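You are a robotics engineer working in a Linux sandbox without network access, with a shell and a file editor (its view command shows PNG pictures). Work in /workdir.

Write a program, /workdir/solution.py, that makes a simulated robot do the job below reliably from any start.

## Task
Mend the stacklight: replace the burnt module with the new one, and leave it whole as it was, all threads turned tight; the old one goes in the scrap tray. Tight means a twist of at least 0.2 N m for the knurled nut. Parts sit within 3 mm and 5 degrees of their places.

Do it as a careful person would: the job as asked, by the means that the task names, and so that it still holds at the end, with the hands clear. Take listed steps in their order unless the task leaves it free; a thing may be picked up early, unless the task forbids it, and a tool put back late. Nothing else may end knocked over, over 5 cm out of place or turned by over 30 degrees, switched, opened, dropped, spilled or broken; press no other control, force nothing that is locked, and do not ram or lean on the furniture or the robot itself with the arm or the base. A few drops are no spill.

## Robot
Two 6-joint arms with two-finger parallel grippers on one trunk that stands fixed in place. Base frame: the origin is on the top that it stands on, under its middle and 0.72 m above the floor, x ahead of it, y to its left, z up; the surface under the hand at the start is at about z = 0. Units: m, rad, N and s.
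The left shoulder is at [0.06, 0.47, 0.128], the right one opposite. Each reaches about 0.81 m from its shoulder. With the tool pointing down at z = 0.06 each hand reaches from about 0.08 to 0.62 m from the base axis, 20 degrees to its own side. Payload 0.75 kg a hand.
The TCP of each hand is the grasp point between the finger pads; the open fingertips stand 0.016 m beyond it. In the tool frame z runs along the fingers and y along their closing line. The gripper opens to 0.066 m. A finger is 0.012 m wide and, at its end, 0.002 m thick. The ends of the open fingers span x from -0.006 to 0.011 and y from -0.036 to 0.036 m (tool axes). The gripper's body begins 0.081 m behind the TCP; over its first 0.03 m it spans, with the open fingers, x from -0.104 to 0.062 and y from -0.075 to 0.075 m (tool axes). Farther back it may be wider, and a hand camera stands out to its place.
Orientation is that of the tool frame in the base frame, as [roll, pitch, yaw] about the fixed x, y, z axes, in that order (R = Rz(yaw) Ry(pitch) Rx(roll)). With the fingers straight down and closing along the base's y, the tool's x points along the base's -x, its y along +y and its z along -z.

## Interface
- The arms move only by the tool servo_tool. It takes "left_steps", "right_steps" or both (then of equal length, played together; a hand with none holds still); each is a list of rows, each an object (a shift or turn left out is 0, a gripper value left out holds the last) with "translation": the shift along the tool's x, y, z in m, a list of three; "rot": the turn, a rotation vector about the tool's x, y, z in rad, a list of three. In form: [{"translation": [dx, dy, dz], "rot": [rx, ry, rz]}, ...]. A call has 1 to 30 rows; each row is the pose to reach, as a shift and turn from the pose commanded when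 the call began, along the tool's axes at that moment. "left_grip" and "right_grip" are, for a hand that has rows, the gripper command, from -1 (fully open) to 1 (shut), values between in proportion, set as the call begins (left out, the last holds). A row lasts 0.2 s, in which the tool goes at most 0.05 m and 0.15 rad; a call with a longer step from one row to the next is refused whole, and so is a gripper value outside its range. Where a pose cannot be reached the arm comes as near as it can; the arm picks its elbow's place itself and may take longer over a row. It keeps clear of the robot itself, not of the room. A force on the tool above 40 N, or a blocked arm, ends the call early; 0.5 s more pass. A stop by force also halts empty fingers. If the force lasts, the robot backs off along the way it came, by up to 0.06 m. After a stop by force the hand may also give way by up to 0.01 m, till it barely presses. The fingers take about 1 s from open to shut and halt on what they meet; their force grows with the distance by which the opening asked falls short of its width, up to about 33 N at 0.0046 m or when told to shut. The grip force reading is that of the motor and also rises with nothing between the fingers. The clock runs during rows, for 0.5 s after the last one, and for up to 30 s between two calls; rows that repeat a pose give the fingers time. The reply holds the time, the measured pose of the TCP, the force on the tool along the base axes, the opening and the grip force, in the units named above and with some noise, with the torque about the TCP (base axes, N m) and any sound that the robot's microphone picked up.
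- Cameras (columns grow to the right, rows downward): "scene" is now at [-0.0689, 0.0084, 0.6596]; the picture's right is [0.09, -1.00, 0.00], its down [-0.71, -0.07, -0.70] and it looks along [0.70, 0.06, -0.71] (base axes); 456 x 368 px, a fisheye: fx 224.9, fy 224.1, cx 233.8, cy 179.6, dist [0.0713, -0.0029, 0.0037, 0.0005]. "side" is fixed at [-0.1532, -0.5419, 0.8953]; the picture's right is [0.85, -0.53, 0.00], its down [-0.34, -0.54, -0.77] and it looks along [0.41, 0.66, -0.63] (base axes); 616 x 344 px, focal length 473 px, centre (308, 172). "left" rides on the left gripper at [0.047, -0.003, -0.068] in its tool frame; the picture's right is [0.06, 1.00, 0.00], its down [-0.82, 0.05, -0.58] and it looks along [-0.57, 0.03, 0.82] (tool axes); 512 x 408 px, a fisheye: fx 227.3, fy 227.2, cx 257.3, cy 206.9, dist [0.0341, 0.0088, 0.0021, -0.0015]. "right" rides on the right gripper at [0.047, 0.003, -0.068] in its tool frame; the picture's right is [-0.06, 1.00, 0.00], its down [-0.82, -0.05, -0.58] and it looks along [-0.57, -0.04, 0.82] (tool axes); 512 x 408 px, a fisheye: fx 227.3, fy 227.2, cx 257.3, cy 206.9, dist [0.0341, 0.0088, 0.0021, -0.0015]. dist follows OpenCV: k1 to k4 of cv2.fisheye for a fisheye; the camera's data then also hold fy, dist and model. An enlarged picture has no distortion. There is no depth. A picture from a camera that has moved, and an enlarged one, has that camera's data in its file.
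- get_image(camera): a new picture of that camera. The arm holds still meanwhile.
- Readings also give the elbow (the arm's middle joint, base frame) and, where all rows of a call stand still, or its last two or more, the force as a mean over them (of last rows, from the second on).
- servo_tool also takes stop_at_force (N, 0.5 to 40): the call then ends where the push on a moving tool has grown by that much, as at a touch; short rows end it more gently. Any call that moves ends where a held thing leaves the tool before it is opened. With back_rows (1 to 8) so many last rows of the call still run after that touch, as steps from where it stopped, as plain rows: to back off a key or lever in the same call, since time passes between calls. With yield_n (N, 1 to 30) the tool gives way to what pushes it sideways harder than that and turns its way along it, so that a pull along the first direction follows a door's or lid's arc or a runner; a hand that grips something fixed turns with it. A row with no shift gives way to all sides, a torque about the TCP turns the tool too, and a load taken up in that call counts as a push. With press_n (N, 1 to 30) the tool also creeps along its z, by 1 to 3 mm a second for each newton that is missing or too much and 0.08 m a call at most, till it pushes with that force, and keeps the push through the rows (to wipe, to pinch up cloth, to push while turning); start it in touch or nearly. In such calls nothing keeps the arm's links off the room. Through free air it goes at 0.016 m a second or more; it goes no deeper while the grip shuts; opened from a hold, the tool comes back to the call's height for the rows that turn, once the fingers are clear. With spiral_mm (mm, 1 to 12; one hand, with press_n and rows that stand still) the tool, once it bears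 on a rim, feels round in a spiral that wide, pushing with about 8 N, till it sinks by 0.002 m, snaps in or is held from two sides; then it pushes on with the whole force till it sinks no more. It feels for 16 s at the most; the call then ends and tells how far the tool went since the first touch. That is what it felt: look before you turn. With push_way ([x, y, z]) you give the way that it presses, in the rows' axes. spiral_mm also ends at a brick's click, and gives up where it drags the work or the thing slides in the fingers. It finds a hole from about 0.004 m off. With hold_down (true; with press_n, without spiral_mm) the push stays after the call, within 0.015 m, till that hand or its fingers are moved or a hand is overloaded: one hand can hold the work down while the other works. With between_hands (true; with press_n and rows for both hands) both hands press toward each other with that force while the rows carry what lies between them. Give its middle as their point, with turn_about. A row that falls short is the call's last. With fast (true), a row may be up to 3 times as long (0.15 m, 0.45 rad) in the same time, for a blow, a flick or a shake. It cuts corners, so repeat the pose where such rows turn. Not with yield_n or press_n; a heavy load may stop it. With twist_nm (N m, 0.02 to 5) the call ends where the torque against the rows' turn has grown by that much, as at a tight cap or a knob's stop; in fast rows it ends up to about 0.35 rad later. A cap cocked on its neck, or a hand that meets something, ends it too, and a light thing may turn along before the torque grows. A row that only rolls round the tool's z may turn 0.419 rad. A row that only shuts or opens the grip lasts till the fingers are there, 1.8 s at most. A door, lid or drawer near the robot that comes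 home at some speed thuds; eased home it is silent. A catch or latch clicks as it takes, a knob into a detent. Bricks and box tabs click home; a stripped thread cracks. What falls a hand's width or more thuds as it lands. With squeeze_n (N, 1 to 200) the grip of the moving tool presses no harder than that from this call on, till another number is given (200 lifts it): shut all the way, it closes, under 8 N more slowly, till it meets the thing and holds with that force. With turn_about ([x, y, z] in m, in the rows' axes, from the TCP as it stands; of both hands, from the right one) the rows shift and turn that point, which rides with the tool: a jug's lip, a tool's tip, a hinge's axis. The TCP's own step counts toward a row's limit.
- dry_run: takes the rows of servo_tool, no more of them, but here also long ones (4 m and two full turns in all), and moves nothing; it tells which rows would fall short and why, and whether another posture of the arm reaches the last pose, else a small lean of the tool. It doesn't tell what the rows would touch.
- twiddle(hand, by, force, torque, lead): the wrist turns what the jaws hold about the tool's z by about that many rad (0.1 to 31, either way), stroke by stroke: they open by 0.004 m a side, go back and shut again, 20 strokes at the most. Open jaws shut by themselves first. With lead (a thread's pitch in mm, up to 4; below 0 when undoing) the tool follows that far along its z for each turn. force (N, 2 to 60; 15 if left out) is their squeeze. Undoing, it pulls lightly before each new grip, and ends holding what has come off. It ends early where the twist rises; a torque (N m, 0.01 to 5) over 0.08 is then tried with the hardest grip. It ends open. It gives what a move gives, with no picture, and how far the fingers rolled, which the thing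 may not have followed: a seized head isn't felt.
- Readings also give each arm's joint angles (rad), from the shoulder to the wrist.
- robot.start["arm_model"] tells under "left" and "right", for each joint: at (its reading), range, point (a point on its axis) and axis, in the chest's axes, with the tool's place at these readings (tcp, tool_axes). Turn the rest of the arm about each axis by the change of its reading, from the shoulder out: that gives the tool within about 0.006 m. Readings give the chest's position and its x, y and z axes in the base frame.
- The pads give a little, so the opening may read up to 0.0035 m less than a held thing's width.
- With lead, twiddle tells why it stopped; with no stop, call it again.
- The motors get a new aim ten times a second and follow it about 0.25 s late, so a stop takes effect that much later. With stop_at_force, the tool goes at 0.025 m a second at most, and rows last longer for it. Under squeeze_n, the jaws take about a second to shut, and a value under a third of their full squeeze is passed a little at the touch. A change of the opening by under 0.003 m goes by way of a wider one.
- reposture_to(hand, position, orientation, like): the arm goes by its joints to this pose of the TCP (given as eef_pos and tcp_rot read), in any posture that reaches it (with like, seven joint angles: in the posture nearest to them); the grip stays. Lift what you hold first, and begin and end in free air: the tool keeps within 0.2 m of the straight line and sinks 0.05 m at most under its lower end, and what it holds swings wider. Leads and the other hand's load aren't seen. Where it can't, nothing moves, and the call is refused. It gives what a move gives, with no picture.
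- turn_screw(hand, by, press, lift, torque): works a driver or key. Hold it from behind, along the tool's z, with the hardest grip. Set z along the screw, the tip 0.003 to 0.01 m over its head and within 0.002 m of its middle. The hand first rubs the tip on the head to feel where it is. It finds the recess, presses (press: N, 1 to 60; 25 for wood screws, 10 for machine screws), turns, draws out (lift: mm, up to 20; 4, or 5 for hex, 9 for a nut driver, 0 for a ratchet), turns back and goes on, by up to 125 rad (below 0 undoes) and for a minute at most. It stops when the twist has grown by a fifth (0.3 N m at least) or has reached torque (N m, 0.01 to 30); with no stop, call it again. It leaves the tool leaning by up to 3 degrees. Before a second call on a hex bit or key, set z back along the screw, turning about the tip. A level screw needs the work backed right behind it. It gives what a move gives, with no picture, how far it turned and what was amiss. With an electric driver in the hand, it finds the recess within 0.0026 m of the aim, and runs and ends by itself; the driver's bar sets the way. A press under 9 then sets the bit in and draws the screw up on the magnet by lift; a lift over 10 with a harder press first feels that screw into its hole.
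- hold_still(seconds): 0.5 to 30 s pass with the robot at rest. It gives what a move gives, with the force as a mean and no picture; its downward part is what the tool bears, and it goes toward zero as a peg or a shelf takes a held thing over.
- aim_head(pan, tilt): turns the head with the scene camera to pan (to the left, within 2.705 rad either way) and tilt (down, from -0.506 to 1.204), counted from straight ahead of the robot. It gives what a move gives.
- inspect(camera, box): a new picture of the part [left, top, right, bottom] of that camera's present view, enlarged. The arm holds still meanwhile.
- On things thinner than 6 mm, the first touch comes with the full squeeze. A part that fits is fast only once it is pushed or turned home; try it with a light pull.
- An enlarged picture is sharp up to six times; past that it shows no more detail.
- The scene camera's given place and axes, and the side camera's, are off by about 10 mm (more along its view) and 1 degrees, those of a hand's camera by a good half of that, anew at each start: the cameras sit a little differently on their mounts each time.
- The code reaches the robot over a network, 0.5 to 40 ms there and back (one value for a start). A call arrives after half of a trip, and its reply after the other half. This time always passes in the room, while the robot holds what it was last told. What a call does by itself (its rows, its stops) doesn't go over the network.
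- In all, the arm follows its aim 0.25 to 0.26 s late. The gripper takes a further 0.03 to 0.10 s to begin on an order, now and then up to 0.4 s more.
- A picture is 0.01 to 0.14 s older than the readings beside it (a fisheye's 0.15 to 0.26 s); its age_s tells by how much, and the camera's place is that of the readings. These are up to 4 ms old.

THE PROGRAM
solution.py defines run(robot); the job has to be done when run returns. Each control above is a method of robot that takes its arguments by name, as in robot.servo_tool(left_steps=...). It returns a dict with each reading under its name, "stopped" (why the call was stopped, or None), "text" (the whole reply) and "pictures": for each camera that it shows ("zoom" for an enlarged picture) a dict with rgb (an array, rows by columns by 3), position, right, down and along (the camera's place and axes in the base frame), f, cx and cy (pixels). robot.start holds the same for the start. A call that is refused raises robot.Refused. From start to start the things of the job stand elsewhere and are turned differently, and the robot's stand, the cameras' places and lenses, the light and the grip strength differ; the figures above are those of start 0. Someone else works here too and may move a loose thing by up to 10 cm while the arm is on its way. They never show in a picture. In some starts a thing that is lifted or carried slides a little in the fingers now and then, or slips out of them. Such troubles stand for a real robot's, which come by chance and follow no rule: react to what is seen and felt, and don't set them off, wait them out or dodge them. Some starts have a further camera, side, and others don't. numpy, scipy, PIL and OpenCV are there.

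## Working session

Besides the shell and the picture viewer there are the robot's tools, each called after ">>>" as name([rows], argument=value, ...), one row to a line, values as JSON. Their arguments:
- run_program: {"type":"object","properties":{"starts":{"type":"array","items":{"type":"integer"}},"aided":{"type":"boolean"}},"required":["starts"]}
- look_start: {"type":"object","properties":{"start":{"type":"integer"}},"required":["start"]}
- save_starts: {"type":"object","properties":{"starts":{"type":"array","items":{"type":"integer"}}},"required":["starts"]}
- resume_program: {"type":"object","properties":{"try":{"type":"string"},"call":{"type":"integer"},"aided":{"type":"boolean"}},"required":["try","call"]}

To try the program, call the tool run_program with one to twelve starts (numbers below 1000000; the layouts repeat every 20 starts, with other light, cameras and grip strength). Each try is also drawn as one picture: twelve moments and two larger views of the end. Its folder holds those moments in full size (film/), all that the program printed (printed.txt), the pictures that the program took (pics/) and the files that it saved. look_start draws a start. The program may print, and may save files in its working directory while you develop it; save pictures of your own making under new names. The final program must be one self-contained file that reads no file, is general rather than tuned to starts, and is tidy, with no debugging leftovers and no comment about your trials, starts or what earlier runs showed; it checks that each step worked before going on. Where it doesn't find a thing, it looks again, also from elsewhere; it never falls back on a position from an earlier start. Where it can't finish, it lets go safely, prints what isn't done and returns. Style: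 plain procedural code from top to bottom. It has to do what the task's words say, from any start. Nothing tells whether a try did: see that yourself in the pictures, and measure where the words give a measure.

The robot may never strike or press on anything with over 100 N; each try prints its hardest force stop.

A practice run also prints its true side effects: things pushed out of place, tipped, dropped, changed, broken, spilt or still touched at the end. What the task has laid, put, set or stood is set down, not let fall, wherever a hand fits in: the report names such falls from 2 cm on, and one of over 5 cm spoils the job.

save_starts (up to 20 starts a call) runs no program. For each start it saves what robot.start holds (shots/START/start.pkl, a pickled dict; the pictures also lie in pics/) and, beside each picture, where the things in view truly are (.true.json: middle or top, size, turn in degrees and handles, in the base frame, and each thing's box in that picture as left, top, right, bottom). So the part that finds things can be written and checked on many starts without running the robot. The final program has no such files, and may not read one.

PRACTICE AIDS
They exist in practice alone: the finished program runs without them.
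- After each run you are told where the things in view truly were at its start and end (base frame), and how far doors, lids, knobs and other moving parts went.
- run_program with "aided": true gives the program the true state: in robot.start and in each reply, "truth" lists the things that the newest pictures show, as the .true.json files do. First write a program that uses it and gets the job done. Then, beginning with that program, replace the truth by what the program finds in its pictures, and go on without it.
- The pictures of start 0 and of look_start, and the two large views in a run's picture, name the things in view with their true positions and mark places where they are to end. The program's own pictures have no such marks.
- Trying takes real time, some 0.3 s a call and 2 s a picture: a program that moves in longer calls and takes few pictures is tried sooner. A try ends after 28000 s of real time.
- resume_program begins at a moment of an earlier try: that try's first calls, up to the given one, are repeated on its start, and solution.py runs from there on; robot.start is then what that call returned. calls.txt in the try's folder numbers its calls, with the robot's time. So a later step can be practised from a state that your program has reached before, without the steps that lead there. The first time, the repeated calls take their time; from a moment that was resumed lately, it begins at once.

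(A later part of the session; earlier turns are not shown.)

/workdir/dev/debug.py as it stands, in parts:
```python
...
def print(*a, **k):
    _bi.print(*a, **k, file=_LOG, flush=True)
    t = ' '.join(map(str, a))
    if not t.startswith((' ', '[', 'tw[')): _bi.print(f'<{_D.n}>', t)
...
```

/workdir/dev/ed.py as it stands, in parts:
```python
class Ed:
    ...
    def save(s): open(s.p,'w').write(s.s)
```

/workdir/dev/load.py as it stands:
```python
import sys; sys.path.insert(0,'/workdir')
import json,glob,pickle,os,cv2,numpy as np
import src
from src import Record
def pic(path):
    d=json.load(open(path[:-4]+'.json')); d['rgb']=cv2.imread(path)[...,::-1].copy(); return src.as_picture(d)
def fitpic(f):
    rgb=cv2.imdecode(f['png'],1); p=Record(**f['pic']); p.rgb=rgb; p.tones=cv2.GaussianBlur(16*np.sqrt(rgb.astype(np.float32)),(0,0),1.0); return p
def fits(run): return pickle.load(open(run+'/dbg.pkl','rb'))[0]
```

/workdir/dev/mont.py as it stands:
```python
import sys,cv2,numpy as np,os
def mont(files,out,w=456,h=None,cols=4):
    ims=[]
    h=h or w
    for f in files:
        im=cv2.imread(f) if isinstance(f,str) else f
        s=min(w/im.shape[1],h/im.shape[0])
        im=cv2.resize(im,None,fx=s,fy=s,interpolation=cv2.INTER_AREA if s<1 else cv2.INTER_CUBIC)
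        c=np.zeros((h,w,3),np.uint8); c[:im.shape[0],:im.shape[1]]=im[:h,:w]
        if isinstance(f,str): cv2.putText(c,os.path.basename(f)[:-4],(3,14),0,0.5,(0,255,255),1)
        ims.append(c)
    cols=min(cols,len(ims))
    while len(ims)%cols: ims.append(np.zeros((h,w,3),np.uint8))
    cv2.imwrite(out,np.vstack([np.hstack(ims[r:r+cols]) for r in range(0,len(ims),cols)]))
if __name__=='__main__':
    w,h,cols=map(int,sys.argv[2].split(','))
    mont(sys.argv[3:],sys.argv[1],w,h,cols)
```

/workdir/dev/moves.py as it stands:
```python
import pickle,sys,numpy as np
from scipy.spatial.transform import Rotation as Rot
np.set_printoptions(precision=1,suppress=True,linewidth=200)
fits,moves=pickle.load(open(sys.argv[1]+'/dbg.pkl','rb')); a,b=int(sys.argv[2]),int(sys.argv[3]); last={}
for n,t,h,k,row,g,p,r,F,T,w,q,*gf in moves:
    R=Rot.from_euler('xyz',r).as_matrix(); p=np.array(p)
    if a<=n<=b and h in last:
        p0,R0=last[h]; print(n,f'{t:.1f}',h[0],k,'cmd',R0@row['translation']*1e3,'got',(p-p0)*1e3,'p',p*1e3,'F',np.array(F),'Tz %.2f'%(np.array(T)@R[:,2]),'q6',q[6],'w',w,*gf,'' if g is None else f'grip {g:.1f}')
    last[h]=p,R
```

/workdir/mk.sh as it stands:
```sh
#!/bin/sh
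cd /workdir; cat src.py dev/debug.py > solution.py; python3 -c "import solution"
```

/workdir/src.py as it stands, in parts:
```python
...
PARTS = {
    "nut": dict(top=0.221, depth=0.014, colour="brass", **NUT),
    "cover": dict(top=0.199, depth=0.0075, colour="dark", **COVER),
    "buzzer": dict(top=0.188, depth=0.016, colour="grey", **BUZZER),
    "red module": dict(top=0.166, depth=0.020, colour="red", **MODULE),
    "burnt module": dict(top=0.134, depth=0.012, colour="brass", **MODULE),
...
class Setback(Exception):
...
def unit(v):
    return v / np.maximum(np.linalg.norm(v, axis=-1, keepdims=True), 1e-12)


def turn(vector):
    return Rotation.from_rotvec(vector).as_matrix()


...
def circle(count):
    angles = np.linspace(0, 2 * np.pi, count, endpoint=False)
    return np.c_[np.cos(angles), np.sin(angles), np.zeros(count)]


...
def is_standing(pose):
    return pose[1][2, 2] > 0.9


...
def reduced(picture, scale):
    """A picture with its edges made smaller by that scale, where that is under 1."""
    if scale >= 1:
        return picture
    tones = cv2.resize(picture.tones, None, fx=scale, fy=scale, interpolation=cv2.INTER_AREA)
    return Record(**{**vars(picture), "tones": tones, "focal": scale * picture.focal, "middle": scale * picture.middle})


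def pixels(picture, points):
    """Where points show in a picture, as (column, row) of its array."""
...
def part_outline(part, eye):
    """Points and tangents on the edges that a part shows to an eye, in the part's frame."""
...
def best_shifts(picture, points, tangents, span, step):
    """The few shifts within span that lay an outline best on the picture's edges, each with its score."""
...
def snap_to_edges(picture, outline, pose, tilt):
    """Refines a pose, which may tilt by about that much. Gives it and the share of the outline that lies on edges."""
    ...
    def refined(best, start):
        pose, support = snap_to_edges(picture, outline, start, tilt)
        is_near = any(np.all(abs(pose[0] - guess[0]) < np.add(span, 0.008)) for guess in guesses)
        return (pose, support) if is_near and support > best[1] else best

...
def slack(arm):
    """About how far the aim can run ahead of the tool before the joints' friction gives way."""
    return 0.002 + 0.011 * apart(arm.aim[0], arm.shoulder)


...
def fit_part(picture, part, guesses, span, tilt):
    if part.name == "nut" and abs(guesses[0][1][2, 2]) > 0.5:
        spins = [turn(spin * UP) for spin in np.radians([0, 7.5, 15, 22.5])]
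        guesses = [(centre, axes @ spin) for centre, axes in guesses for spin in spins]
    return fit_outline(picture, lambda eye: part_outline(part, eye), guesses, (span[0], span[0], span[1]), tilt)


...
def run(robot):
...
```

View /workdir/dev/m.png

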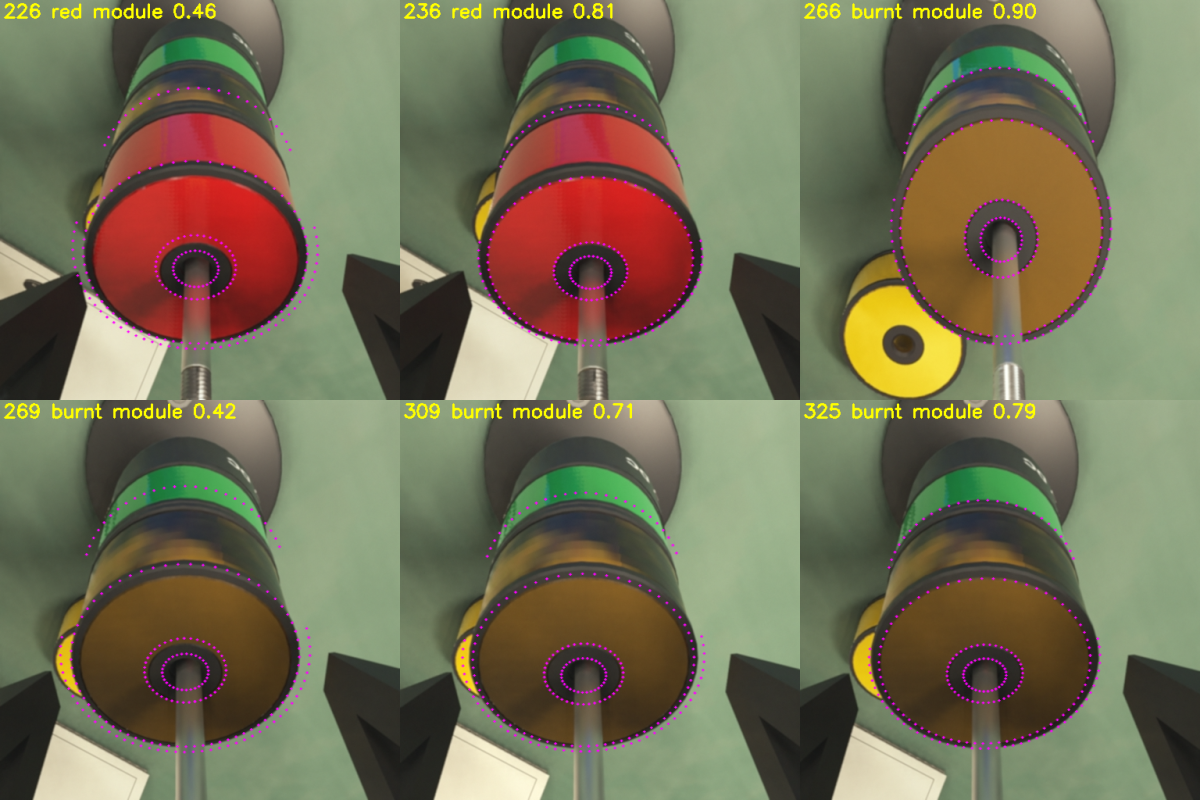

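```bash
cd /workdir && cat > dev/refit.py <<'EOF'
import sys; sys.path.insert(0,'/workdir/dev')
from load import *
S=src; np.set_printoptions(precision=1,suppress=True,linewidth=200)
for f in fits('runs/048_start69'):
    if f['n'] in (226,236,269,309,325):
        p=fitpic(f); part=Record(name=f['tag'],**S.PARTS[f['tag']]); g=f['guess']
        true=np.array(f['truth']['centre'])+[0,0,part.height/2]
        out=lambda eye:S.part_outline(part,eye)
        print(f['n'],'span',f['span'],'guess-true',(g[0]-true)*1e3,'tilt',np.degrees(g[1][:2,2]),'rise %.2f'%S.unit((p.position-g[0])@g[1]+part.height/2*S.UP)[2], 'px/m %.0f'%(p.focal[0]/np.linalg.norm(g[0]-p.position)))
        for tilt in (0.003,0.01,0.03,0.1):
            (c,R),q=S.fit_part(p,part,[g],f['span'],tilt); print('   tilt',tilt,'q %.2f'%q,(c-true)*1e3,np.degrees(R[:2,2]))
        pr=S.reduced(p,S.FINEST*np.linalg.norm(g[0]-p.position)/p.focal[0])
        pts,tan=out((p.position-g[0])@g[1])
        for sc,sh in S.best_shifts(pr,g[0]+pts@g[1].T,tan@g[1].T,(0.01,0.01,0.005),0.001)[:5]:
            (c,R),q=S.snap_to_edges(pr,out,(g[0]+sh,g[1]),0.003); print('      start',sh*1e3,'%.2f'%(sc/len(pts)),'-> q %.2f'%q,(c-true)*1e3)
EOF
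python3 dev/refit.py
```

```text
226 span (0.01, 0.005) guess-true [-2.3 -1.1  3.1] tilt [ 1.9 -0.3] rise 0.81 px/m 5155
   tilt 0.003 q 0.46 [-3.2 -7.9  8.8] [ 1.7 -2.6]
   tilt 0.01 q 0.80 [ 0.2 -2.3  2.2] [ 2.4 -1.4]
   tilt 0.03 q 0.80 [ 0.2 -2.3  2.1] [ 2.4 -1.3]
   tilt 0.1 q 0.81 [ 0.2 -2.3  2.1] [ 2.4 -1.3]
      start [ 2. -2.  0.] 0.47 -> q 0.43 [-3.  -7.4  8.7]
      start [ -8. -10.  -6.] 0.11 -> q 0.22 [-10.  -10.7  -4.1]
      start [ -3. -10.  -6.] 0.08 -> q 0.21 [ -5.5 -11.   -2.7]
      start [-1. -9. -6.] 0.07 -> q 0.20 [ -3.1 -10.   -3.2]
      start [-3. 10.  6.] 0.06 -> q 0.17 [-5.1  9.9  8.6]
236 span (0.01, 0.005) guess-true [-2.4 -1.2  3.1] tilt [ 1.9 -0.3] rise 0.81 px/m 5181
   tilt 0.003 q 0.81 [ 0.  -2.5  2.2] [ 1.9 -2.1]
   tilt 0.01 q 0.81 [ 0.  -2.5  2.2] [ 1.8 -2.1]
   tilt 0.03 q 0.80 [ 0.2 -2.2  2.2] [ 2.4 -1.3]
   tilt 0.1 q 0.81 [ 0.  -2.5  2.2] [ 1.8 -2.1]
      start [ 2. -2.  0.] 0.45 -> q 0.38 [-2.4 -6.5  8.1]
      start [ -8. -10.  -6.] 0.10 -> q 0.22 [ -9.6 -10.7  -4.6]
      start [ -3. -10.  -6.] 0.09 -> q 0.20 [ -5.2 -11.3  -3. ]
      start [ 0. -9. -6.] 0.07 -> q 0.22 [ -3.1 -10.2  -2.7]
      start [-2. 10.  6.] 0.06 -> q 0.19 [-3.9  9.5  8.8]
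269 span (0.01, 0.005) guess-true [-2.6  0.6  2.1] tilt [ 2.5 -0.7] rise 0.81 px/m 5240
   tilt 0.003 q 0.42 [-2.3 -6.5  8.8] [ 2.  -1.8]
   tilt 0.01 q 0.40 [-2.3 -6.8  9.2] [ 2.3 -1.5]
   tilt 0.03 q 0.41 [-2.3 -6.5  8.9] [ 2.1 -1.8]
   tilt 0.1 q 0.38 [-2.5 -7.7  9.8] [ 3.  -2.2]
      start [ 3. -2.  0.] 0.41 -> q 0.37 [-2.  -5.9  8.7]
      start [ -6. -10.  -6.] 0.08 -> q 0.16 [-8.3 -9.4 -4.5]
      start [ 1. 10.  6.] 0.07 -> q 0.17 [-1.8 10.8  8.3]
      start [ 8.  10.   4.5] 0.06 -> q 0.21 [ 5.8 10.3  7. ]
      start [10.   8.   4.5] 0.06 -> q 0.23 [8.2 8.9 6.5]
309 span (0.01, 0.005) guess-true [-2.6  0.6  2.2] tilt [ 2.5 -0.7] rise 0.81 px/m 5250
   tilt 0.003 q 0.71 [-1.2 -4.5  6.6] [ 2.4 -0.8]
   tilt 0.01 q 0.39 [-2.  -5.8  8.4] [ 2.3 -1.2]
   tilt 0.03 q 0.42 [-2.4 -6.5  8.7] [ 2.  -1.8]
   tilt 0.1 q 0.55 [ 0.1 -2.3  3.6] [ 2.8 -0. ]
      start [ 3. -2.  0.] 0.42 -> q 0.36 [-2.1 -6.   8.7]
      start [ -6. -10.  -6.] 0.08 -> q 0.18 [-8.7 -9.5 -4.3]
      start [ 1. 10.  6.] 0.07 -> q 0.17 [-2.1 10.4  9.2]
      start [ 7.  10.   4.5] 0.06 -> q 0.21 [ 4.4 10.5  7.3]
      start [10. 10.  3.] 0.06 -> q 0.23 [ 7.6 10.   5.6]
325 span (0.01, 0.005) guess-true [-3.3 -0.1  1.8] tilt [ 1.9 -0.5] rise 0.81 px/m 5207
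   tilt 0.003 q 0.79 [-0.6 -2.8  3.4] [ 2.3 -0.7]
   tilt 0.01 q 0.40 [-3.1 -7.2  8.9] [ 1.8 -1.8]
   tilt 0.03 q 0.36 [-2.8 -6.7  8.9] [ 2.4 -0.8]
   tilt 0.1 q 0.36 [-2.8 -6.7  8.9] [ 2.5 -0.8]
      start [ 3. -2.  0.] 0.40 -> q 0.35 [-2.9 -6.6  8.8]
      start [ 8. -6.  6.] 0.13 -> q 0.23 [ 4.3 -6.3  8.5]
      start [ -6. -10.  -6.] 0.08 -> q 0.18 [ -9.5 -10.4  -3.9]
      start [ 2. -9. -6.] 0.08 -> q 0.19 [-1.4 -8.6 -4.6]
      start [ 5. 10.  6.] 0.07 -> q 0.22 [ 2.4 11.1  7.1]
```

```bash
cd /workdir && python3 - <<'EOF'
from dev.ed import Ed
e=Ed()
e.sub('''def snap_to_edges(picture, outline, pose, tilt):
    """Refines a pose, which may tilt by about that much. Gives it and the share of the outline that lies on edges."""
    centre, axes = pose
    for reach in (7, 4, 2.5, 2):
''','''def snap_to_edges(picture, outline, pose, tilt, reaches):
    """Refines a pose, which may tilt by about that much, with edges within these reaches (pixels) in turn.

    Gives the pose and the share of the outline that lies on edges.
    """
    centre, axes = pose
    for reach in reaches:
''')
e.sub('''    def refined(best, start):
        pose, support = snap_to_edges(picture, outline, start, tilt)
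''','''    def refined(best, start, reaches=(7, 4, 2.5, 2)):
        pose, support = snap_to_edges(picture, outline, start, tilt, reaches)
''')
e.sub('''        best = refined(best, (centre + farther * (centre - picture.position), axes))
    return best
''','''        best = refined(best, (centre + farther * (centre - picture.position), axes))
    for _, start in starts[:2] if best[1] < 0.85 else ():
        best = refined(best, start, (3, 2.5, 2))
    return best
''')
e.save()
EOF
cat > dev/regress.py <<'EOF'
import sys; sys.path.insert(0,'/workdir/dev')
from load import *
from multiprocessing import Pool
S=src; np.set_printoptions(precision=1,suppress=True,linewidth=200); cv2.setNumThreads(1)
def one(run):
    out=[]
    for f in fits(run):
        if f['tag'] in S.PARTS and f['q']<0.85 and f.get('truth') and 'centre' in f['truth'] and S.is_standing((0,f['R'])):
            p=fitpic(f); part=Record(name=f['tag'],**S.PARTS[f['tag']])
            (c,R),q=S.fit_part(p,part,[f['guess']],f['span'],f['tilt'])
            true=np.array(f['truth']['centre'])+[0,0,part.height/2]
            out.append((run[5:],f['n'],f['tag'],f['q'],q,(f['c']-true)*1e3,(c-true)*1e3))
    return out
runs=[r[:-8] for r in sorted(glob.glob('runs/04[0-8]_*/dbg.pkl'))]
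res=sum(Pool(4).map(one,runs),[])
print(len(runs),'runs',len(res),'weak looks')
for r in res:
    if abs(r[3]-r[4])>0.04 or np.linalg.norm(r[5]-r[6])>1.5: print(r[0],r[1],r[2],'%.2f -> %.2f'%r[3:5],r[5],r[6])
EOF
timeout 560 python3 dev/regress.py
```

```text
20 runs 73 weak looks
042_start61 245 new module 0.73 -> 0.78 [4.4 1.6 0.5] [4.4 1.9 0.7]
048_start249 11 nut 0.83 -> 0.91 [-1.9 -2.3  2.7] [-1.8  0.2 -0.3]
048_start29 277 burnt module 0.68 -> 0.80 [-0.8 -1.3  3.7] [-0.3 -0.6  2.5]
048_start69 226 red module 0.46 -> 0.79 [-3.2 -7.9  8.8] [-1.6 -5.2  6.3]
048_start89 16 nut 0.83 -> 0.95 [-0.8 -1.4  1.8] [-0.6 -1.2  1.3]
```

```bash
cd /workdir && cat > dev/refit.py <<'EOF'
import sys; sys.path.insert(0,'/workdir/dev')
from load import *
from mont import mont
S=src; np.set_printoptions(precision=1,suppress=True,linewidth=200); ims=[]
for f in fits('runs/048_start69'):
    if f['n'] in (226,269):
        p=fitpic(f); part=Record(name=f['tag'],**S.PARTS[f['tag']]); g=f['guess']
        true=np.array(f['truth']['centre'])+[0,0,part.height/2]
        out=lambda eye:S.part_outline(part,eye)
        pr=S.reduced(p,S.FINEST*np.linalg.norm(g[0]-p.position)/p.focal[0])
        pts,tan=out((p.position-g[0])@g[1])
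        sc,sh=S.best_shifts(pr,g[0]+pts@g[1].T,tan@g[1].T,(0.01,0.01,0.005),0.001)[0]
        def show(pose):
            im=p.rgb.copy(); c,R=pose
            for u in S.pixels(p,c+out((p.position-c)@R)[0]@R.T): cv2.circle(im,tuple(np.round(u*16).astype(int)),18,(255,0,255),-1,cv2.LINE_AA,4)
            h=len(im); ims.append(im[h//5:h-h//12,h//8:h-h//6])
        for reaches in ((7,4,2.5,2),(3,2.5,2),(2,2,2)):
            pose=(g[0]+sh,g[1]); print(f['n'],reaches,'start',(pose[0]-true)*1e3,end=' ')
            if reaches[0]==7: show(pose)
            for i,r in enumerate(reaches):
                pose,q=S.snap_to_edges(pr,out,pose,0.003,(r,)); print('-> %.2f'%q,(pose[0]-true)*1e3,end=' ')
                if i==0 and r>2: show(pose)
            print()
mont(ims,'dev/m.png',450,450,3)
EOF
python3 dev/refit.py
```

```text
226 (7, 4, 2.5, 2) start [-0.3 -3.1  3.1] -> 0.84 [-2.8 -7.1  8.7] -> 0.41 [-3.  -7.2  8.7] -> 0.44 [-3.1 -7.3  8.7] -> 0.43 [-3.1 -7.3  8.7] 
226 (3, 2.5, 2) start [-0.3 -3.1  3.1] -> 0.76 [-1.  -4.2  4.7] -> 0.65 [-0.4 -3.2  3.4] -> 0.74 [-0.2 -2.9  3. ] 
226 (2, 2, 2) start [-0.3 -3.1  3.1] -> 0.73 [-0.1 -2.7  2.7] -> 0.77 [ 0.  -2.6  2.5] -> 0.73 [ 0.  -2.5  2.5] 
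269 (7, 4, 2.5, 2) start [ 0.4 -1.4  2.1] -> 0.82 [-1.8 -5.6  8.1] -> 0.36 [-1.9 -5.8  8.6] -> 0.35 [-1.9 -5.8  8.6] -> 0.35 [-2.  -5.8  8.6] 
269 (3, 2.5, 2) start [ 0.4 -1.4  2.1] -> 0.84 [-1.8 -5.6  8.1] -> 0.37 [-1.9 -5.7  8.5] -> 0.34 [-1.9 -5.8  8.5] 
269 (2, 2, 2) start [ 0.4 -1.4  2.1] -> 0.78 [-0.2 -2.8  4.4] -> 0.62 [ 0.2 -2.1  3.4] -> 0.80 [ 0.4 -1.8  3. ] 
```

View /workdir/dev/m.png

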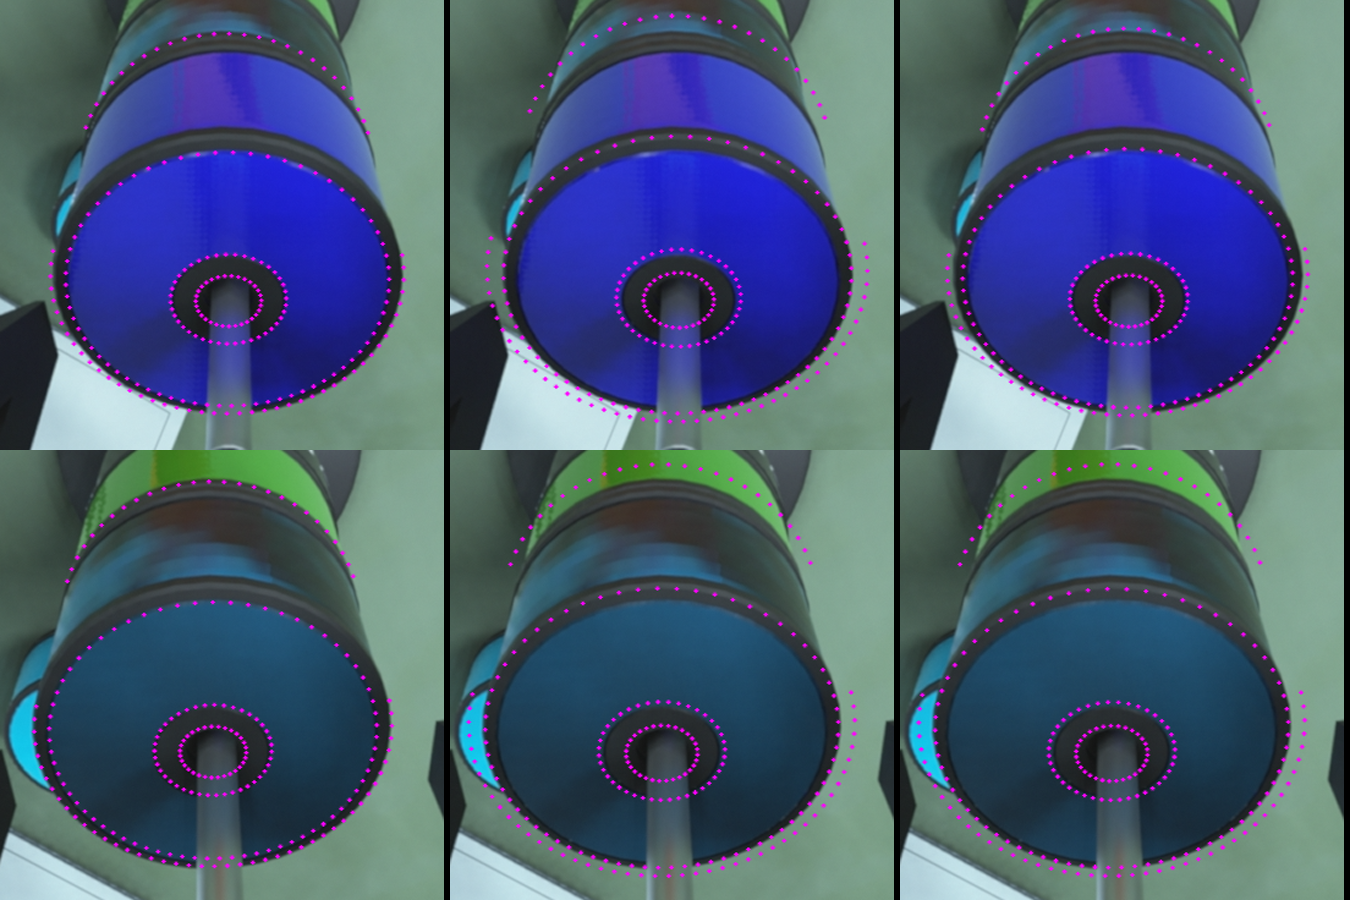

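```bash
cd /workdir && cp dev/src_v048.py src.py && python3 - <<'EOF'
from dev.ed import Ed
e=Ed()
e.sub('''        def misses(change):
            moved = centre + change[:3] + points @ (turn(change[3:]) @ axes).T
            return ((pixels(picture, moved) - edges) * normals).sum(1)

        def costs(change):
            tilted = turn(change[3:]) @ axes[:, 2] - pose[1][:, 2]
''','''        def turned(change):
            """The spin about the own axis is kept small: a spun ring could grow and still lie on its tangents."""
            return axes @ turn([change[3], change[4], 0.05 * np.tanh(change[5] / 0.05)])

        def misses(change):
            return ((pixels(picture, centre + change[:3] + points @ turned(change).T) - edges) * normals).sum(1)

        def costs(change):
            tilted = turned(change)[:, 2] - pose[1][:, 2]
''')
e.sub('''        centre, axes = centre + change[:3], turn(change[3:]) @ axes
''','''        centre, axes = centre + change[:3], turned(change)
''')
e.save()
EOF
awk 'length>120' src.py; nproc; cat > dev/regress.py <<'EOF'
import sys; sys.path.insert(0,'/workdir/dev')
from load import *
from multiprocessing import Pool
S=src; np.set_printoptions(precision=1,suppress=True,linewidth=200); cv2.setNumThreads(1)
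def one(run):
    out=[]
    for f in fits(run):
        if f['tag'] in S.PARTS and f.get('truth') and 'centre' in f['truth'] and S.is_standing((0,f['R'])):
            p=fitpic(f); part=Record(name=f['tag'],**S.PARTS[f['tag']])
            (c,R),q=S.fit_part(p,part,[f['guess']],f['span'],f['tilt'])
            true=np.array(f['truth']['centre'])+[0,0,part.height/2]
            out.append((run[5:],f['n'],f['tag'],f['q'],q,(f['c']-true)*1e3,(c-true)*1e3,np.degrees(np.linalg.norm(R[:,2]-f['R'][:,2]))))
    return out
runs=[r[:-8] for r in sorted(glob.glob('runs/04[278]_*/dbg.pkl'))]
res=sum(Pool(os.cpu_count()).map(one,runs,1),[])
print(len(runs),'runs',len(res),'looks; mean q %.3f -> %.3f'%(np.mean([r[3] for r in res]),np.mean([r[4] for r in res])))
for tag in S.PARTS:
    rr=[r for r in res if r[2]==tag and r[3]>0.6]
    if rr: d=np.array([np.linalg.norm(r[5]-r[6]) for r in rr]); print(tag,len(rr),'moved median %.2f 95%% %.2f'%(np.median(d),np.percentile(d,95)),'tilt 95%% %.2f'%np.percentile([r[7] for r in rr],95),'min q %.2f -> %.2f'%(min(r[3] for r in rr),min(r[4] for r in rr)))
for r in res:
    if abs(r[3]-r[4])>0.08 or np.linalg.norm(r[5]-r[6])>2: print(r[0],r[1],r[2],'%.2f -> %.2f'%r[3:5],r[5],r[6])
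EOF
OMP_NUM_THREADS=1 timeout 570 python3 dev/regress.py | head -50
```

```text
2
16 runs 1246 looks; mean q 0.932 -> 0.934
nut 580 moved median 0.00 95% 0.57 tilt 95% 0.90 min q 0.83 -> 0.85
cover 144 moved median 0.01 95% 0.18 tilt 95% 0.33 min q 0.77 -> 0.77
buzzer 148 moved median 0.01 95% 0.06 tilt 95% 0.13 min q 0.79 -> 0.78
red module 152 moved median 0.01 95% 0.16 tilt 95% 0.27 min q 0.77 -> 0.78
burnt module 101 moved median 0.01 95% 1.06 tilt 95% 1.22 min q 0.68 -> 0.78
new module 109 moved median 0.01 95% 0.26 tilt 95% 0.12 min q 0.73 -> 0.77
042_start49 16 nut 0.85 -> 0.94 [-0.4 -1.5  2.5] [-0.  -0.7  1.4]
042_start53 445 cover 0.13 -> 0.12 [-40.   47.4  11.5] [-19.6  50.6  -3.3]
042_start55 21 nut 0.96 -> 0.87 [-4.5  7.   2.8] [-4.8  7.7  3.9]
042_start55 26 nut 0.97 -> 0.89 [-5.   6.8  3. ] [-5.2  7.3  4. ]
047_start11229 268 burnt module 0.84 -> 0.83 [-0.9 -3.6  5.1] [ 0.1 -1.6  2.3]
047_start8166 242 burnt module 0.16 -> 0.17 [48.4  8.6  9.6] [49.8 11.4 17.8]
048_start11229 341 new module 0.13 -> 0.13 [-75.1 -49.3   4.5] [-78.6 -44.6  10.1]
048_start249 11 nut 0.83 -> 0.91 [-1.9 -2.3  2.7] [-1.8  0.3 -0.4]
048_start249 16 nut 0.88 -> 0.96 [-0.6 -1.7  1.4] [-0.5 -1.5  1.2]
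048_start29 277 burnt module 0.68 -> 0.81 [-0.8 -1.3  3.7] [-0.1 -0.4  2.1]
048_start29 315 new module 0.15 -> 0.15 [ 23.3 -71.1  -3.9] [ 30.3 -60.4   5.8]
048_start69 11 nut 0.88 -> 0.87 [-1.2 -2.2  1.7] [-1.8 -3.6  4.5]
048_start69 226 red module 0.46 -> 0.76 [-3.2 -7.9  8.8] [ 0.  -2.6  2.5]
048_start69 269 burnt module 0.42 -> 0.82 [-2.3 -6.5  8.8] [ 0.9 -0.9  1.6]
048_start69 279 burnt module 0.42 -> 0.83 [-2.4 -6.9  9. ] [ 0.8 -1.1  1.6]
048_start69 289 burnt module 0.42 -> 0.81 [-2.5 -6.5  8.9] [ 0.8 -0.8  1.7]
048_start69 299 burnt module 0.40 -> 0.83 [-2.4 -6.5  8.7] [ 0.8 -1.1  1.7]
048_start69 309 burnt module 0.71 -> 0.83 [-1.2 -4.5  6.6] [ 0.9 -0.9  1.6]
048_start89 11 nut 0.89 -> 0.95 [-1.8 -2.3  1.6] [-0.7 -0.4 -0.8]
048_start89 16 nut 0.83 -> 0.93 [-0.8 -1.4  1.8] [-0.6 -1.1  1.2]
048_start89 21 nut 0.87 -> 0.97 [-0.  -2.4  2.4] [ 0.4 -1.5  1.3]
```

```bash
cd /workdir && python3 - <<'EOF'
from dev.ed import Ed
e=Ed()
e.sub("part.depth + 0.009))","part.depth + 0.006 + slack(arm)))")
e.save()
EOF
diff dev/src_v045.py src.py | grep -c '^>'; awk 'length>120' src.py; cp src.py dev/src_v049.py && ./mk.sh && echo built
```

```text
28
built
```

>>> run_program(starts=[69,29,107,8166], aided=true)

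```text
start 69: the program ran to its end; ended at 938 s after 715 calls; force stops 0; side effects: none; picture: runs/049_start69/film.png
truly, at the start (base frame, m): green module middle [0.316, -0.01, 0.086], turned -90.0 degrees; new module middle [0.394, 0.034, 0.016], turned 146.0 degrees; red module middle [0.316, -0.01, 0.15], turned -90.0 degrees; buzzer module middle [0.316, -0.01, 0.177], turned -90.0 degrees; stacklight cover middle [0.316, -0.01, 0.193], turned -90.0 degrees; knurled nut middle [0.316, -0.01, 0.21], turned -90.0 degrees; burnt module middle [0.316, -0.01, 0.118], turned -90.0 degrees; scrap tray top [0.258, -0.129, 0.004], turned 88.0 degrees; scrap tray middle [0.258, -0.129, 0.018], turned 88.0 degrees; flanged bush middle [0.291, -0.33, 0.018], turned -90.0 degrees; flanged bush middle [0.291, -0.386, 0.018], turned -90.0 degrees; flanged bush middle [0.291, -0.442, 0.018], turned -90.0 degrees; socket middle [0.066, -0.07, 0.014], turned -96.0 degrees; ring gear middle [0.436, -0.42, 0.012], turned -90.0 degrees; stacklight leaflet middle [0.593, -0.035, 0.133], turned -77.0 degrees
truly, at the end (base frame, m): green module middle [0.316, -0.01, 0.086], turned -92.0 degrees; new module middle [0.317, -0.01, 0.118], turned 9.0 degrees; red module middle [0.316, -0.01, 0.15], turned -74.0 degrees; buzzer module middle [0.316, -0.009, 0.177], turned -87.0 degrees; stacklight cover middle [0.317, -0.01, 0.193], turned -179.0 degrees; knurled nut middle [0.316, -0.01, 0.21], turned -134.0 degrees; burnt module middle [0.257, -0.129, 0.02], turned -91.0 degrees; scrap tray top [0.258, -0.129, 0.004], turned 88.0 degrees; flanged bush middle [0.291, -0.442, 0.018], turned -90.0 degrees; flanged bush middle [0.291, -0.498,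 0.018], turned -90.0 degrees; flanged bush middle [0.291, -0.386, 0.018], turned -90.0 degrees; flanged bush middle [0.291, -0.33, 0.018], turned -90.0 degrees; ring gear middle [0.436, -0.42, 0.012], turned -90.0 degrees; thumb nut middle [0.266, -0.58, 0.011], turned -90.0 degrees
<713> The stacklight is mended. Its nut is turned to 0.38 N m.
<715> END t 938.1 calls 715

start 29: the program ran to its end; ended at 934 s after 725 calls; force stops 0; side effects: none; picture: runs/049_start29/film.png
truly, at the start (base frame, m): green module middle [0.316, -0.01, 0.086], turned -90.0 degrees; new module middle [0.394, 0.034, 0.016], turned 146.0 degrees; red module middle [0.316, -0.01, 0.15], turned -90.0 degrees; buzzer module middle [0.316, -0.01, 0.177], turned -90.0 degrees; stacklight cover middle [0.316, -0.01, 0.193], turned -90.0 degrees; knurled nut middle [0.316, -0.01, 0.21], turned -90.0 degrees; burnt module middle [0.316, -0.01, 0.118], turned -90.0 degrees; scrap tray top [0.258, -0.129, 0.004], turned 88.0 degrees; flanged bush middle [0.291, -0.498, 0.018], turned -90.0 degrees; flanged bush middle [0.291, -0.442, 0.018], turned -90.0 degrees; flanged bush middle [0.291, -0.386, 0.018], turned -90.0 degrees; thumb nut middle [0.266, -0.58, 0.011], turned -90.0 degrees; flanged bush middle [0.291, -0.33, 0.018], turned -90.0 degrees; ring gear middle [0.436, -0.42, 0.012], turned -90.0 degrees
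truly, at the end (base frame, m): green module middle [0.316, -0.01, 0.086], turned -92.0 degrees; new module middle [0.316, -0.009, 0.118], turned -44.0 degrees; red module middle [0.316, -0.009, 0.15], turned -103.0 degrees; buzzer module middle [0.315, -0.01, 0.177], turned -132.0 degrees; stacklight cover middle [0.317, -0.01, 0.193], turned 84.0 degrees; knurled nut middle [0.316, -0.01, 0.21], turned -125.0 degrees; burnt module middle [0.265, -0.129, 0.02], turned -93.0 degrees; scrap tray top [0.258, -0.129, 0.004], turned 88.0 degrees; flanged bush middle [0.291, -0.442, 0.018], turned -90.0 degrees; flanged bush middle [0.291, -0.498, 0.018], turned -90.0 degrees; flanged bush middle [0.291, -0.386, 0.018], turned -90.0 degrees; flanged bush middle [0.291, -0.33, 0.018], turned -90.0 degrees; ring gear middle [0.436, -0.42, 0.012], turned -90.0 degrees; thumb nut middle [0.266, -0.58, 0.011], turned -90.0 degrees
<723> The stacklight is mended. Its nut is turned to 0.44 N m.
<725> END t 933.9 calls 725

start 107: the program ran to its end; ended at 745 s after 629 calls; force stops 1, the hardest at 50 N; side effects: none; picture: runs/049_start107/film.png
truly, at the start (base frame, m): green module middle [0.266, 0.14, 0.086], turned -90.0 degrees; new module middle [0.17, 0.174, 0.016], turned -106.0 degrees; red module middle [0.266, 0.14, 0.15], turned -90.0 degrees; buzzer module middle [0.266, 0.14, 0.177], turned -90.0 degrees; stacklight cover middle [0.266, 0.14, 0.193], turned -90.0 degrees; knurled nut middle [0.266, 0.14, 0.21], turned -90.0 degrees; burnt module middle [0.266, 0.14, 0.118], turned -90.0 degrees; scrap tray top [0.341, -0.015, 0.004], turned -90.0 degrees; thumb nut middle [0.216, -0.43, 0.011], turned -90.0 degrees; flanged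 bush middle [0.241, -0.348, 0.018], turned -90.0 degrees; flanged bush middle [0.241, -0.292, 0.018], turned -90.0 degrees; ring gear middle [0.386, -0.27, 0.012], turned -90.0 degrees; gear set leaflet middle [0.615, -0.49, 0.133], turned -90.0 degrees; flanged bush middle [0.241, -0.236, 0.018], turned -90.0 degrees; flanged bush middle [0.241, -0.18, 0.018], turned -90.0 degrees; stacklight leaflet middle [0.548, 0.085, 0.133], turned -87.0 degrees
truly, at the end (base frame, m): green module middle [0.267, 0.14, 0.086], turned -90.0 degrees; new module middle [0.267, 0.139, 0.118], turned 108.0 degrees; red module middle [0.267, 0.14, 0.15], turned -85.0 degrees; buzzer module middle [0.267, 0.141, 0.177], turned -91.0 degrees; stacklight cover middle [0.267, 0.14, 0.193], turned -91.0 degrees; knurled nut middle [0.266, 0.14, 0.21], turned 127.0 degrees; burnt module middle [0.353, -0.011, 0.02], turned -7.0 degrees; scrap tray top [0.341, -0.015, 0.004], turned -90.0 degrees; thumb nut middle [0.216, -0.43, 0.011], turned -90.0 degrees; flanged bush middle [0.241, -0.348, 0.018], turned -90.0 degrees; flanged bush middle [0.241, -0.292, 0.018], turned -90.0 degrees; ring gear middle [0.386, -0.27, 0.012], turned -90.0 degrees; flanged bush middle [0.241, -0.236, 0.018], turned -90.0 degrees; gear set leaflet middle [0.615, -0.49, 0.133], turned -90.0 degrees; flanged bush middle [0.241, -0.18, 0.018], turned -90.0 degrees
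<223> Setback: the burnt module left the fingers.
<627> The stacklight is mended. Its nut is turned to 0.35 N m.
<629> END t 745.1 calls 629

start 8166: the program ran to its end; ended at 761 s after 630 calls; force stops 0; side effects: none; picture: runs/049_start8166/film.png
truly, at the start (base frame, m): green module middle [0.266, 0.14, 0.086], turned -90.0 degrees; new module middle [0.289, 0.237, 0.016], turned 167.0 degrees; red module middle [0.266, 0.14, 0.15], turned -90.0 degrees; buzzer module middle [0.266, 0.14, 0.177], turned -90.0 degrees; stacklight cover middle [0.266, 0.14, 0.193], turned -90.0 degrees; knurled nut middle [0.266, 0.14, 0.21], turned -90.0 degrees; burnt module middle [0.266, 0.14, 0.118], turned -90.0 degrees; scrap tray top [0.341, -0.015, 0.004], turned -90.0 degrees; thumb nut middle [0.216, -0.43, 0.011], turned -90.0 degrees; flanged bush middle [0.241, -0.348, 0.018], turned -90.0 degrees; flanged bush middle [0.241, -0.292, 0.018], turned -90.0 degrees; stacklight leaflet middle [0.53, 0.2, 0.133], turned -96.0 degrees; ring gear middle [0.386, -0.27, 0.012], turned -90.0 degrees; gear set leaflet middle [0.615, -0.49, 0.133], turned -90.0 degrees; flanged bush middle [0.241, -0.236, 0.018], turned -90.0 degrees; flanged bush middle [0.241, -0.18, 0.018], turned -90.0 degrees
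truly, at the end (base frame, m): green module middle [0.266, 0.14, 0.086], turned -90.0 degrees; new module middle [0.267, 0.14, 0.118], turned 7.0 degrees; red module middle [0.266, 0.139, 0.15], turned -89.0 degrees; buzzer module middle [0.266, 0.139, 0.177], turned -89.0 degrees; stacklight cover middle [0.266, 0.139, 0.193], turned -89.0 degrees; knurled nut middle [0.266, 0.14, 0.21], turned 125.0 degrees; burnt module middle [0.326, -0.011, 0.02], turned 12.0 degrees; scrap tray top [0.336, -0.016, 0.004], turned -89.0 degrees; thumb nut middle [0.216, -0.43, 0.011], turned -90.0 degrees; flanged bush middle [0.241, -0.348, 0.018], turned -90.0 degrees; flanged bush middle [0.241, -0.292, 0.018], turned -90.0 degrees; ring gear middle [0.386, -0.27, 0.012], turned -90.0 degrees; flanged bush middle [0.241, -0.236, 0.018], turned -90.0 degrees; gear set leaflet middle [0.615, -0.49, 0.133], turned -90.0 degrees; stacklight leaflet middle [0.53, 0.2, 0.133], turned -96.0 degrees; flanged bush middle [0.241, -0.18, 0.018], turned -90.0 degrees
<628> The stacklight is mended. Its nut is turned to 0.38 N m.
<630> END t 761.1 calls 630
```

```bash
cd /workdir && cp src.py solution.py && grep -H "STOP\|REJECT" runs/049_*/log.txt | grep -v "torque grew\|stretched" | sed 's/tw\[[^]]*\] //g' | cut -c1-200 | head -20
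```

```text
runs/049_start107/log.txt:   [223] t=255.9 STOP stopped in row 13 (left hand): the force on the tool passed its limit at 50 N (the readings are from after the stop); the commanded pose is now the meas
runs/049_start107/log.txt:   [308] look new module q=0.22 REJECT d=[20.1 14.  15.2] tilt=[ 1.5 -1.8] hand=[ 3.9 13.4 61.6] true [0.219, 0.248, 0.016] yaw -108.0 tilt 0 err [-17.3 -53.5  15.3]
runs/049_start8166/log.txt:   [357] t=432.3 STOP None ['the left tool went since the first touch: [-0.0009, 0.0017, -0.0021]']
runs/049_start8166/log.txt:   [359] t=436.0 STOP None ['heard: thud']
runs/049_start8166/log.txt:   [526] t=608.3 STOP stopped in row 3 (left hand): it sank and bears again, or is held from two sides; the commanded pose is now the measured one ['the left tool went since
```

```bash
cd /workdir && cmp src.py solution.py && echo same; cat dev/lg.sh; dev/lg.sh 049_start107 205 240 | cut -c1-260
```

```text
same
#!/bin/sh
# lg.sh run from to : compact log between call numbers
python3 - "$@" <<'P'
import sys,re
run,a,b=sys.argv[1],int(sys.argv[2]),int(sys.argv[3]); n=0
for l in open(f'/workdir/runs/{run}/log.txt'):
    m=re.match(r'\s*\[(\d+)',l)
    if m: n=int(m.group(1))
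    if a<=n<=b:
        l=re.sub(r'tw\[[^\]]*\] ','',l); l=re.sub(r' tilt=\[[^\]]*\]| hand=\[[^\]]*\]| yaw \S+','',l); l=re.sub(r'\s+',' ',l).replace('[ ','[').replace(' ]',']'); print(l.strip()[:170])
P
[205] t=233.9 take_off burnt module
[208] look burnt module q=0.89 d=[0. 0.4 -2.6] true [0.266, 0.14, 0.118] tilt 0 err [9.2 8.5 1.6]
[211] look burnt module q=0.89 d=[-2.2 -4. -1.6] true [0.266, 0.14, 0.118] tilt 0 err [7.1 4.3 -0.]
[212-219] lower f0=4.4 lead=0.0 off=[-0.7 -0.1 0.4] F=[-0.5, -1.2, 5.2]
[222] look burnt module q=0.88 d=[0.2 -0.5 1.4] true [0.267, 0.141, 0.118] tilt 0 err [6. 2.6 0.8]
[223] t=255.9 STOP stopped in row 13 (left hand): the force on the tool passed its limit at 50 N (the readings are from after the stop); the commanded pose is now the mea
Setback: the burnt module left the fingers.
[223] t=255.9 regain_footing burnt module
[228] look burnt module q=0.91 d=[0.4 0.3 -4.6] true [0.266, 0.14, 0.118] tilt 0 err [9.7 8.3 -0.4]
[228] t=261.0 take_off burnt module
[231] look burnt module q=0.90 d=[0. 0.7 -2.4] true [0.266, 0.14, 0.118] tilt 0 err [9.1 9. 1.8]
[234] look burnt module q=0.90 d=[-2.3 -3.8 -0.5] true [0.266, 0.14, 0.118] tilt 0 err [6.8 5.2 1.2]
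[235-243] lower f0=3.0 lead=0.0 off=[-0.9 -0.5 0.2] F=[0.5, -2.3, 4.7]
```

```bash
cd /workdir && python3 dev/moves.py runs/049_start107 215 226 | cut -c1-260; ls runs/049_start107 | head -20
```

```text
215 247.1 l 1 cmd [ 0.2  0.  -4. ] got [ 0.  -0.1 -3.2] p [273.1 141.6 152.6] F [ 1.1 -0.6  4.4] Tz 0.02 q6 -0.023 w 0.0658 0.1 
216 247.8 l 1 cmd [ 0.2  0.2 -4. ] got [-0.3 -0.2 -3.5] p [272.8 141.4 149.1] F [ 1.4 -1.3  4.7] Tz 0.03 q6 -0.023 w 0.0658 0.0 
217 248.6 l 1 cmd [ 0.5  0.4 -4. ] got [ 0.1 -0.3 -4.3] p [272.9 141.1 144.8] F [ 1.4 -1.6  4.2] Tz -0.01 q6 -0.023 w 0.0658 0.1 
218 249.3 l 1 cmd [ 0.5  0.7 -4. ] got [-0.2  0.6 -4.2] p [272.7 141.7 140.6] F [ 0.7 -1.4  4.4] Tz -0.02 q6 -0.023 w 0.0658 0.1 
219 250.0 l 1 cmd [ 0.7  0.3 -2.6] got [ 0.2  0.2 -2.2] p [272.9 141.9 138.4] F [-0.5 -1.2  5.2] Tz 0.02 q6 -0.023 w 0.0658 0.1 
220 251.6 l 1 cmd [0. 0. 0.] got [ 0.4 -0.1 -0.5] p [273.3 141.8 137.9] F [-0.6 -0.3  5.2] Tz -0.02 q6 -0.028 w 0.0528 32.8 grip 1.0
223 255.9 l 14 cmd [ -1.   -0.6 138. ] got [ 0.5 -0.9 89.1] p [273.8 140.9 227. ] F [ 5.8 -8.1 10.1] Tz 0.04 q6 -0.035 w 0.0054 32.9 
224 257.9 l 1 cmd [0. 0. 0.] got [0.2 0.3 0.1] p [274.  141.2 227.1] F [ 0.6  0.1 -0.2] Tz 0.02 q6 -0.035 w 0.0656 0.1 grip -1.0
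225 259.0 l 3 cmd [-0.   0.1 30.1] got [-1.2  0.8 27.5] p [272.8 142.  254.6] F [-5.2  7.3 -6.8] Tz -0.02 q6 -0.037 w 0.0656 0.0 
226 259.9 l 1 cmd [-1.4  2.2 -0. ] got [ 0.7 -0.9 -1.1] p [273.5 141.1 253.5] F [  6.4 -12.5   4.7] Tz 0.01 q6 -0.037 w 0.0656 0.0 
calls.txt
dbg.pkl
film
film.png
job.pkl
log.txt
pics
printed.txt
solution.py
```

```bash
cd /workdir && grep -n "^\s*22[0-9]\b" runs/049_start107/calls.txt | cut -c1-600; grep -n "223" runs/049_start107/log.txt | cut -c1-900; cat runs/049_start107/printed.txt | tail -20
```

```text
220:220 251.6 s servo_tool
221:221 252.7 s hold_still
222:222 252.7 s inspect
223:223 255.9 s servo_tool
224:224 257.9 s servo_tool
225:225 259.0 s servo_tool
226:226 259.9 s servo_tool
227:227 261.0 s hold_still
228:228 261.0 s inspect
229:229 262.0 s servo_tool
65:   [223] t=255.9 STOP stopped in row 13 (left hand): the force on the tool passed its limit at 50 N (the readings are from after the stop); the commanded pose is now the measured one []
67:[223] t=255.9 regain_footing burnt module
<223> Setback: the burnt module left the fingers.
<627> The stacklight is mended. Its nut is turned to 0.35 N m.
<629> END t 745.1 calls 629
```

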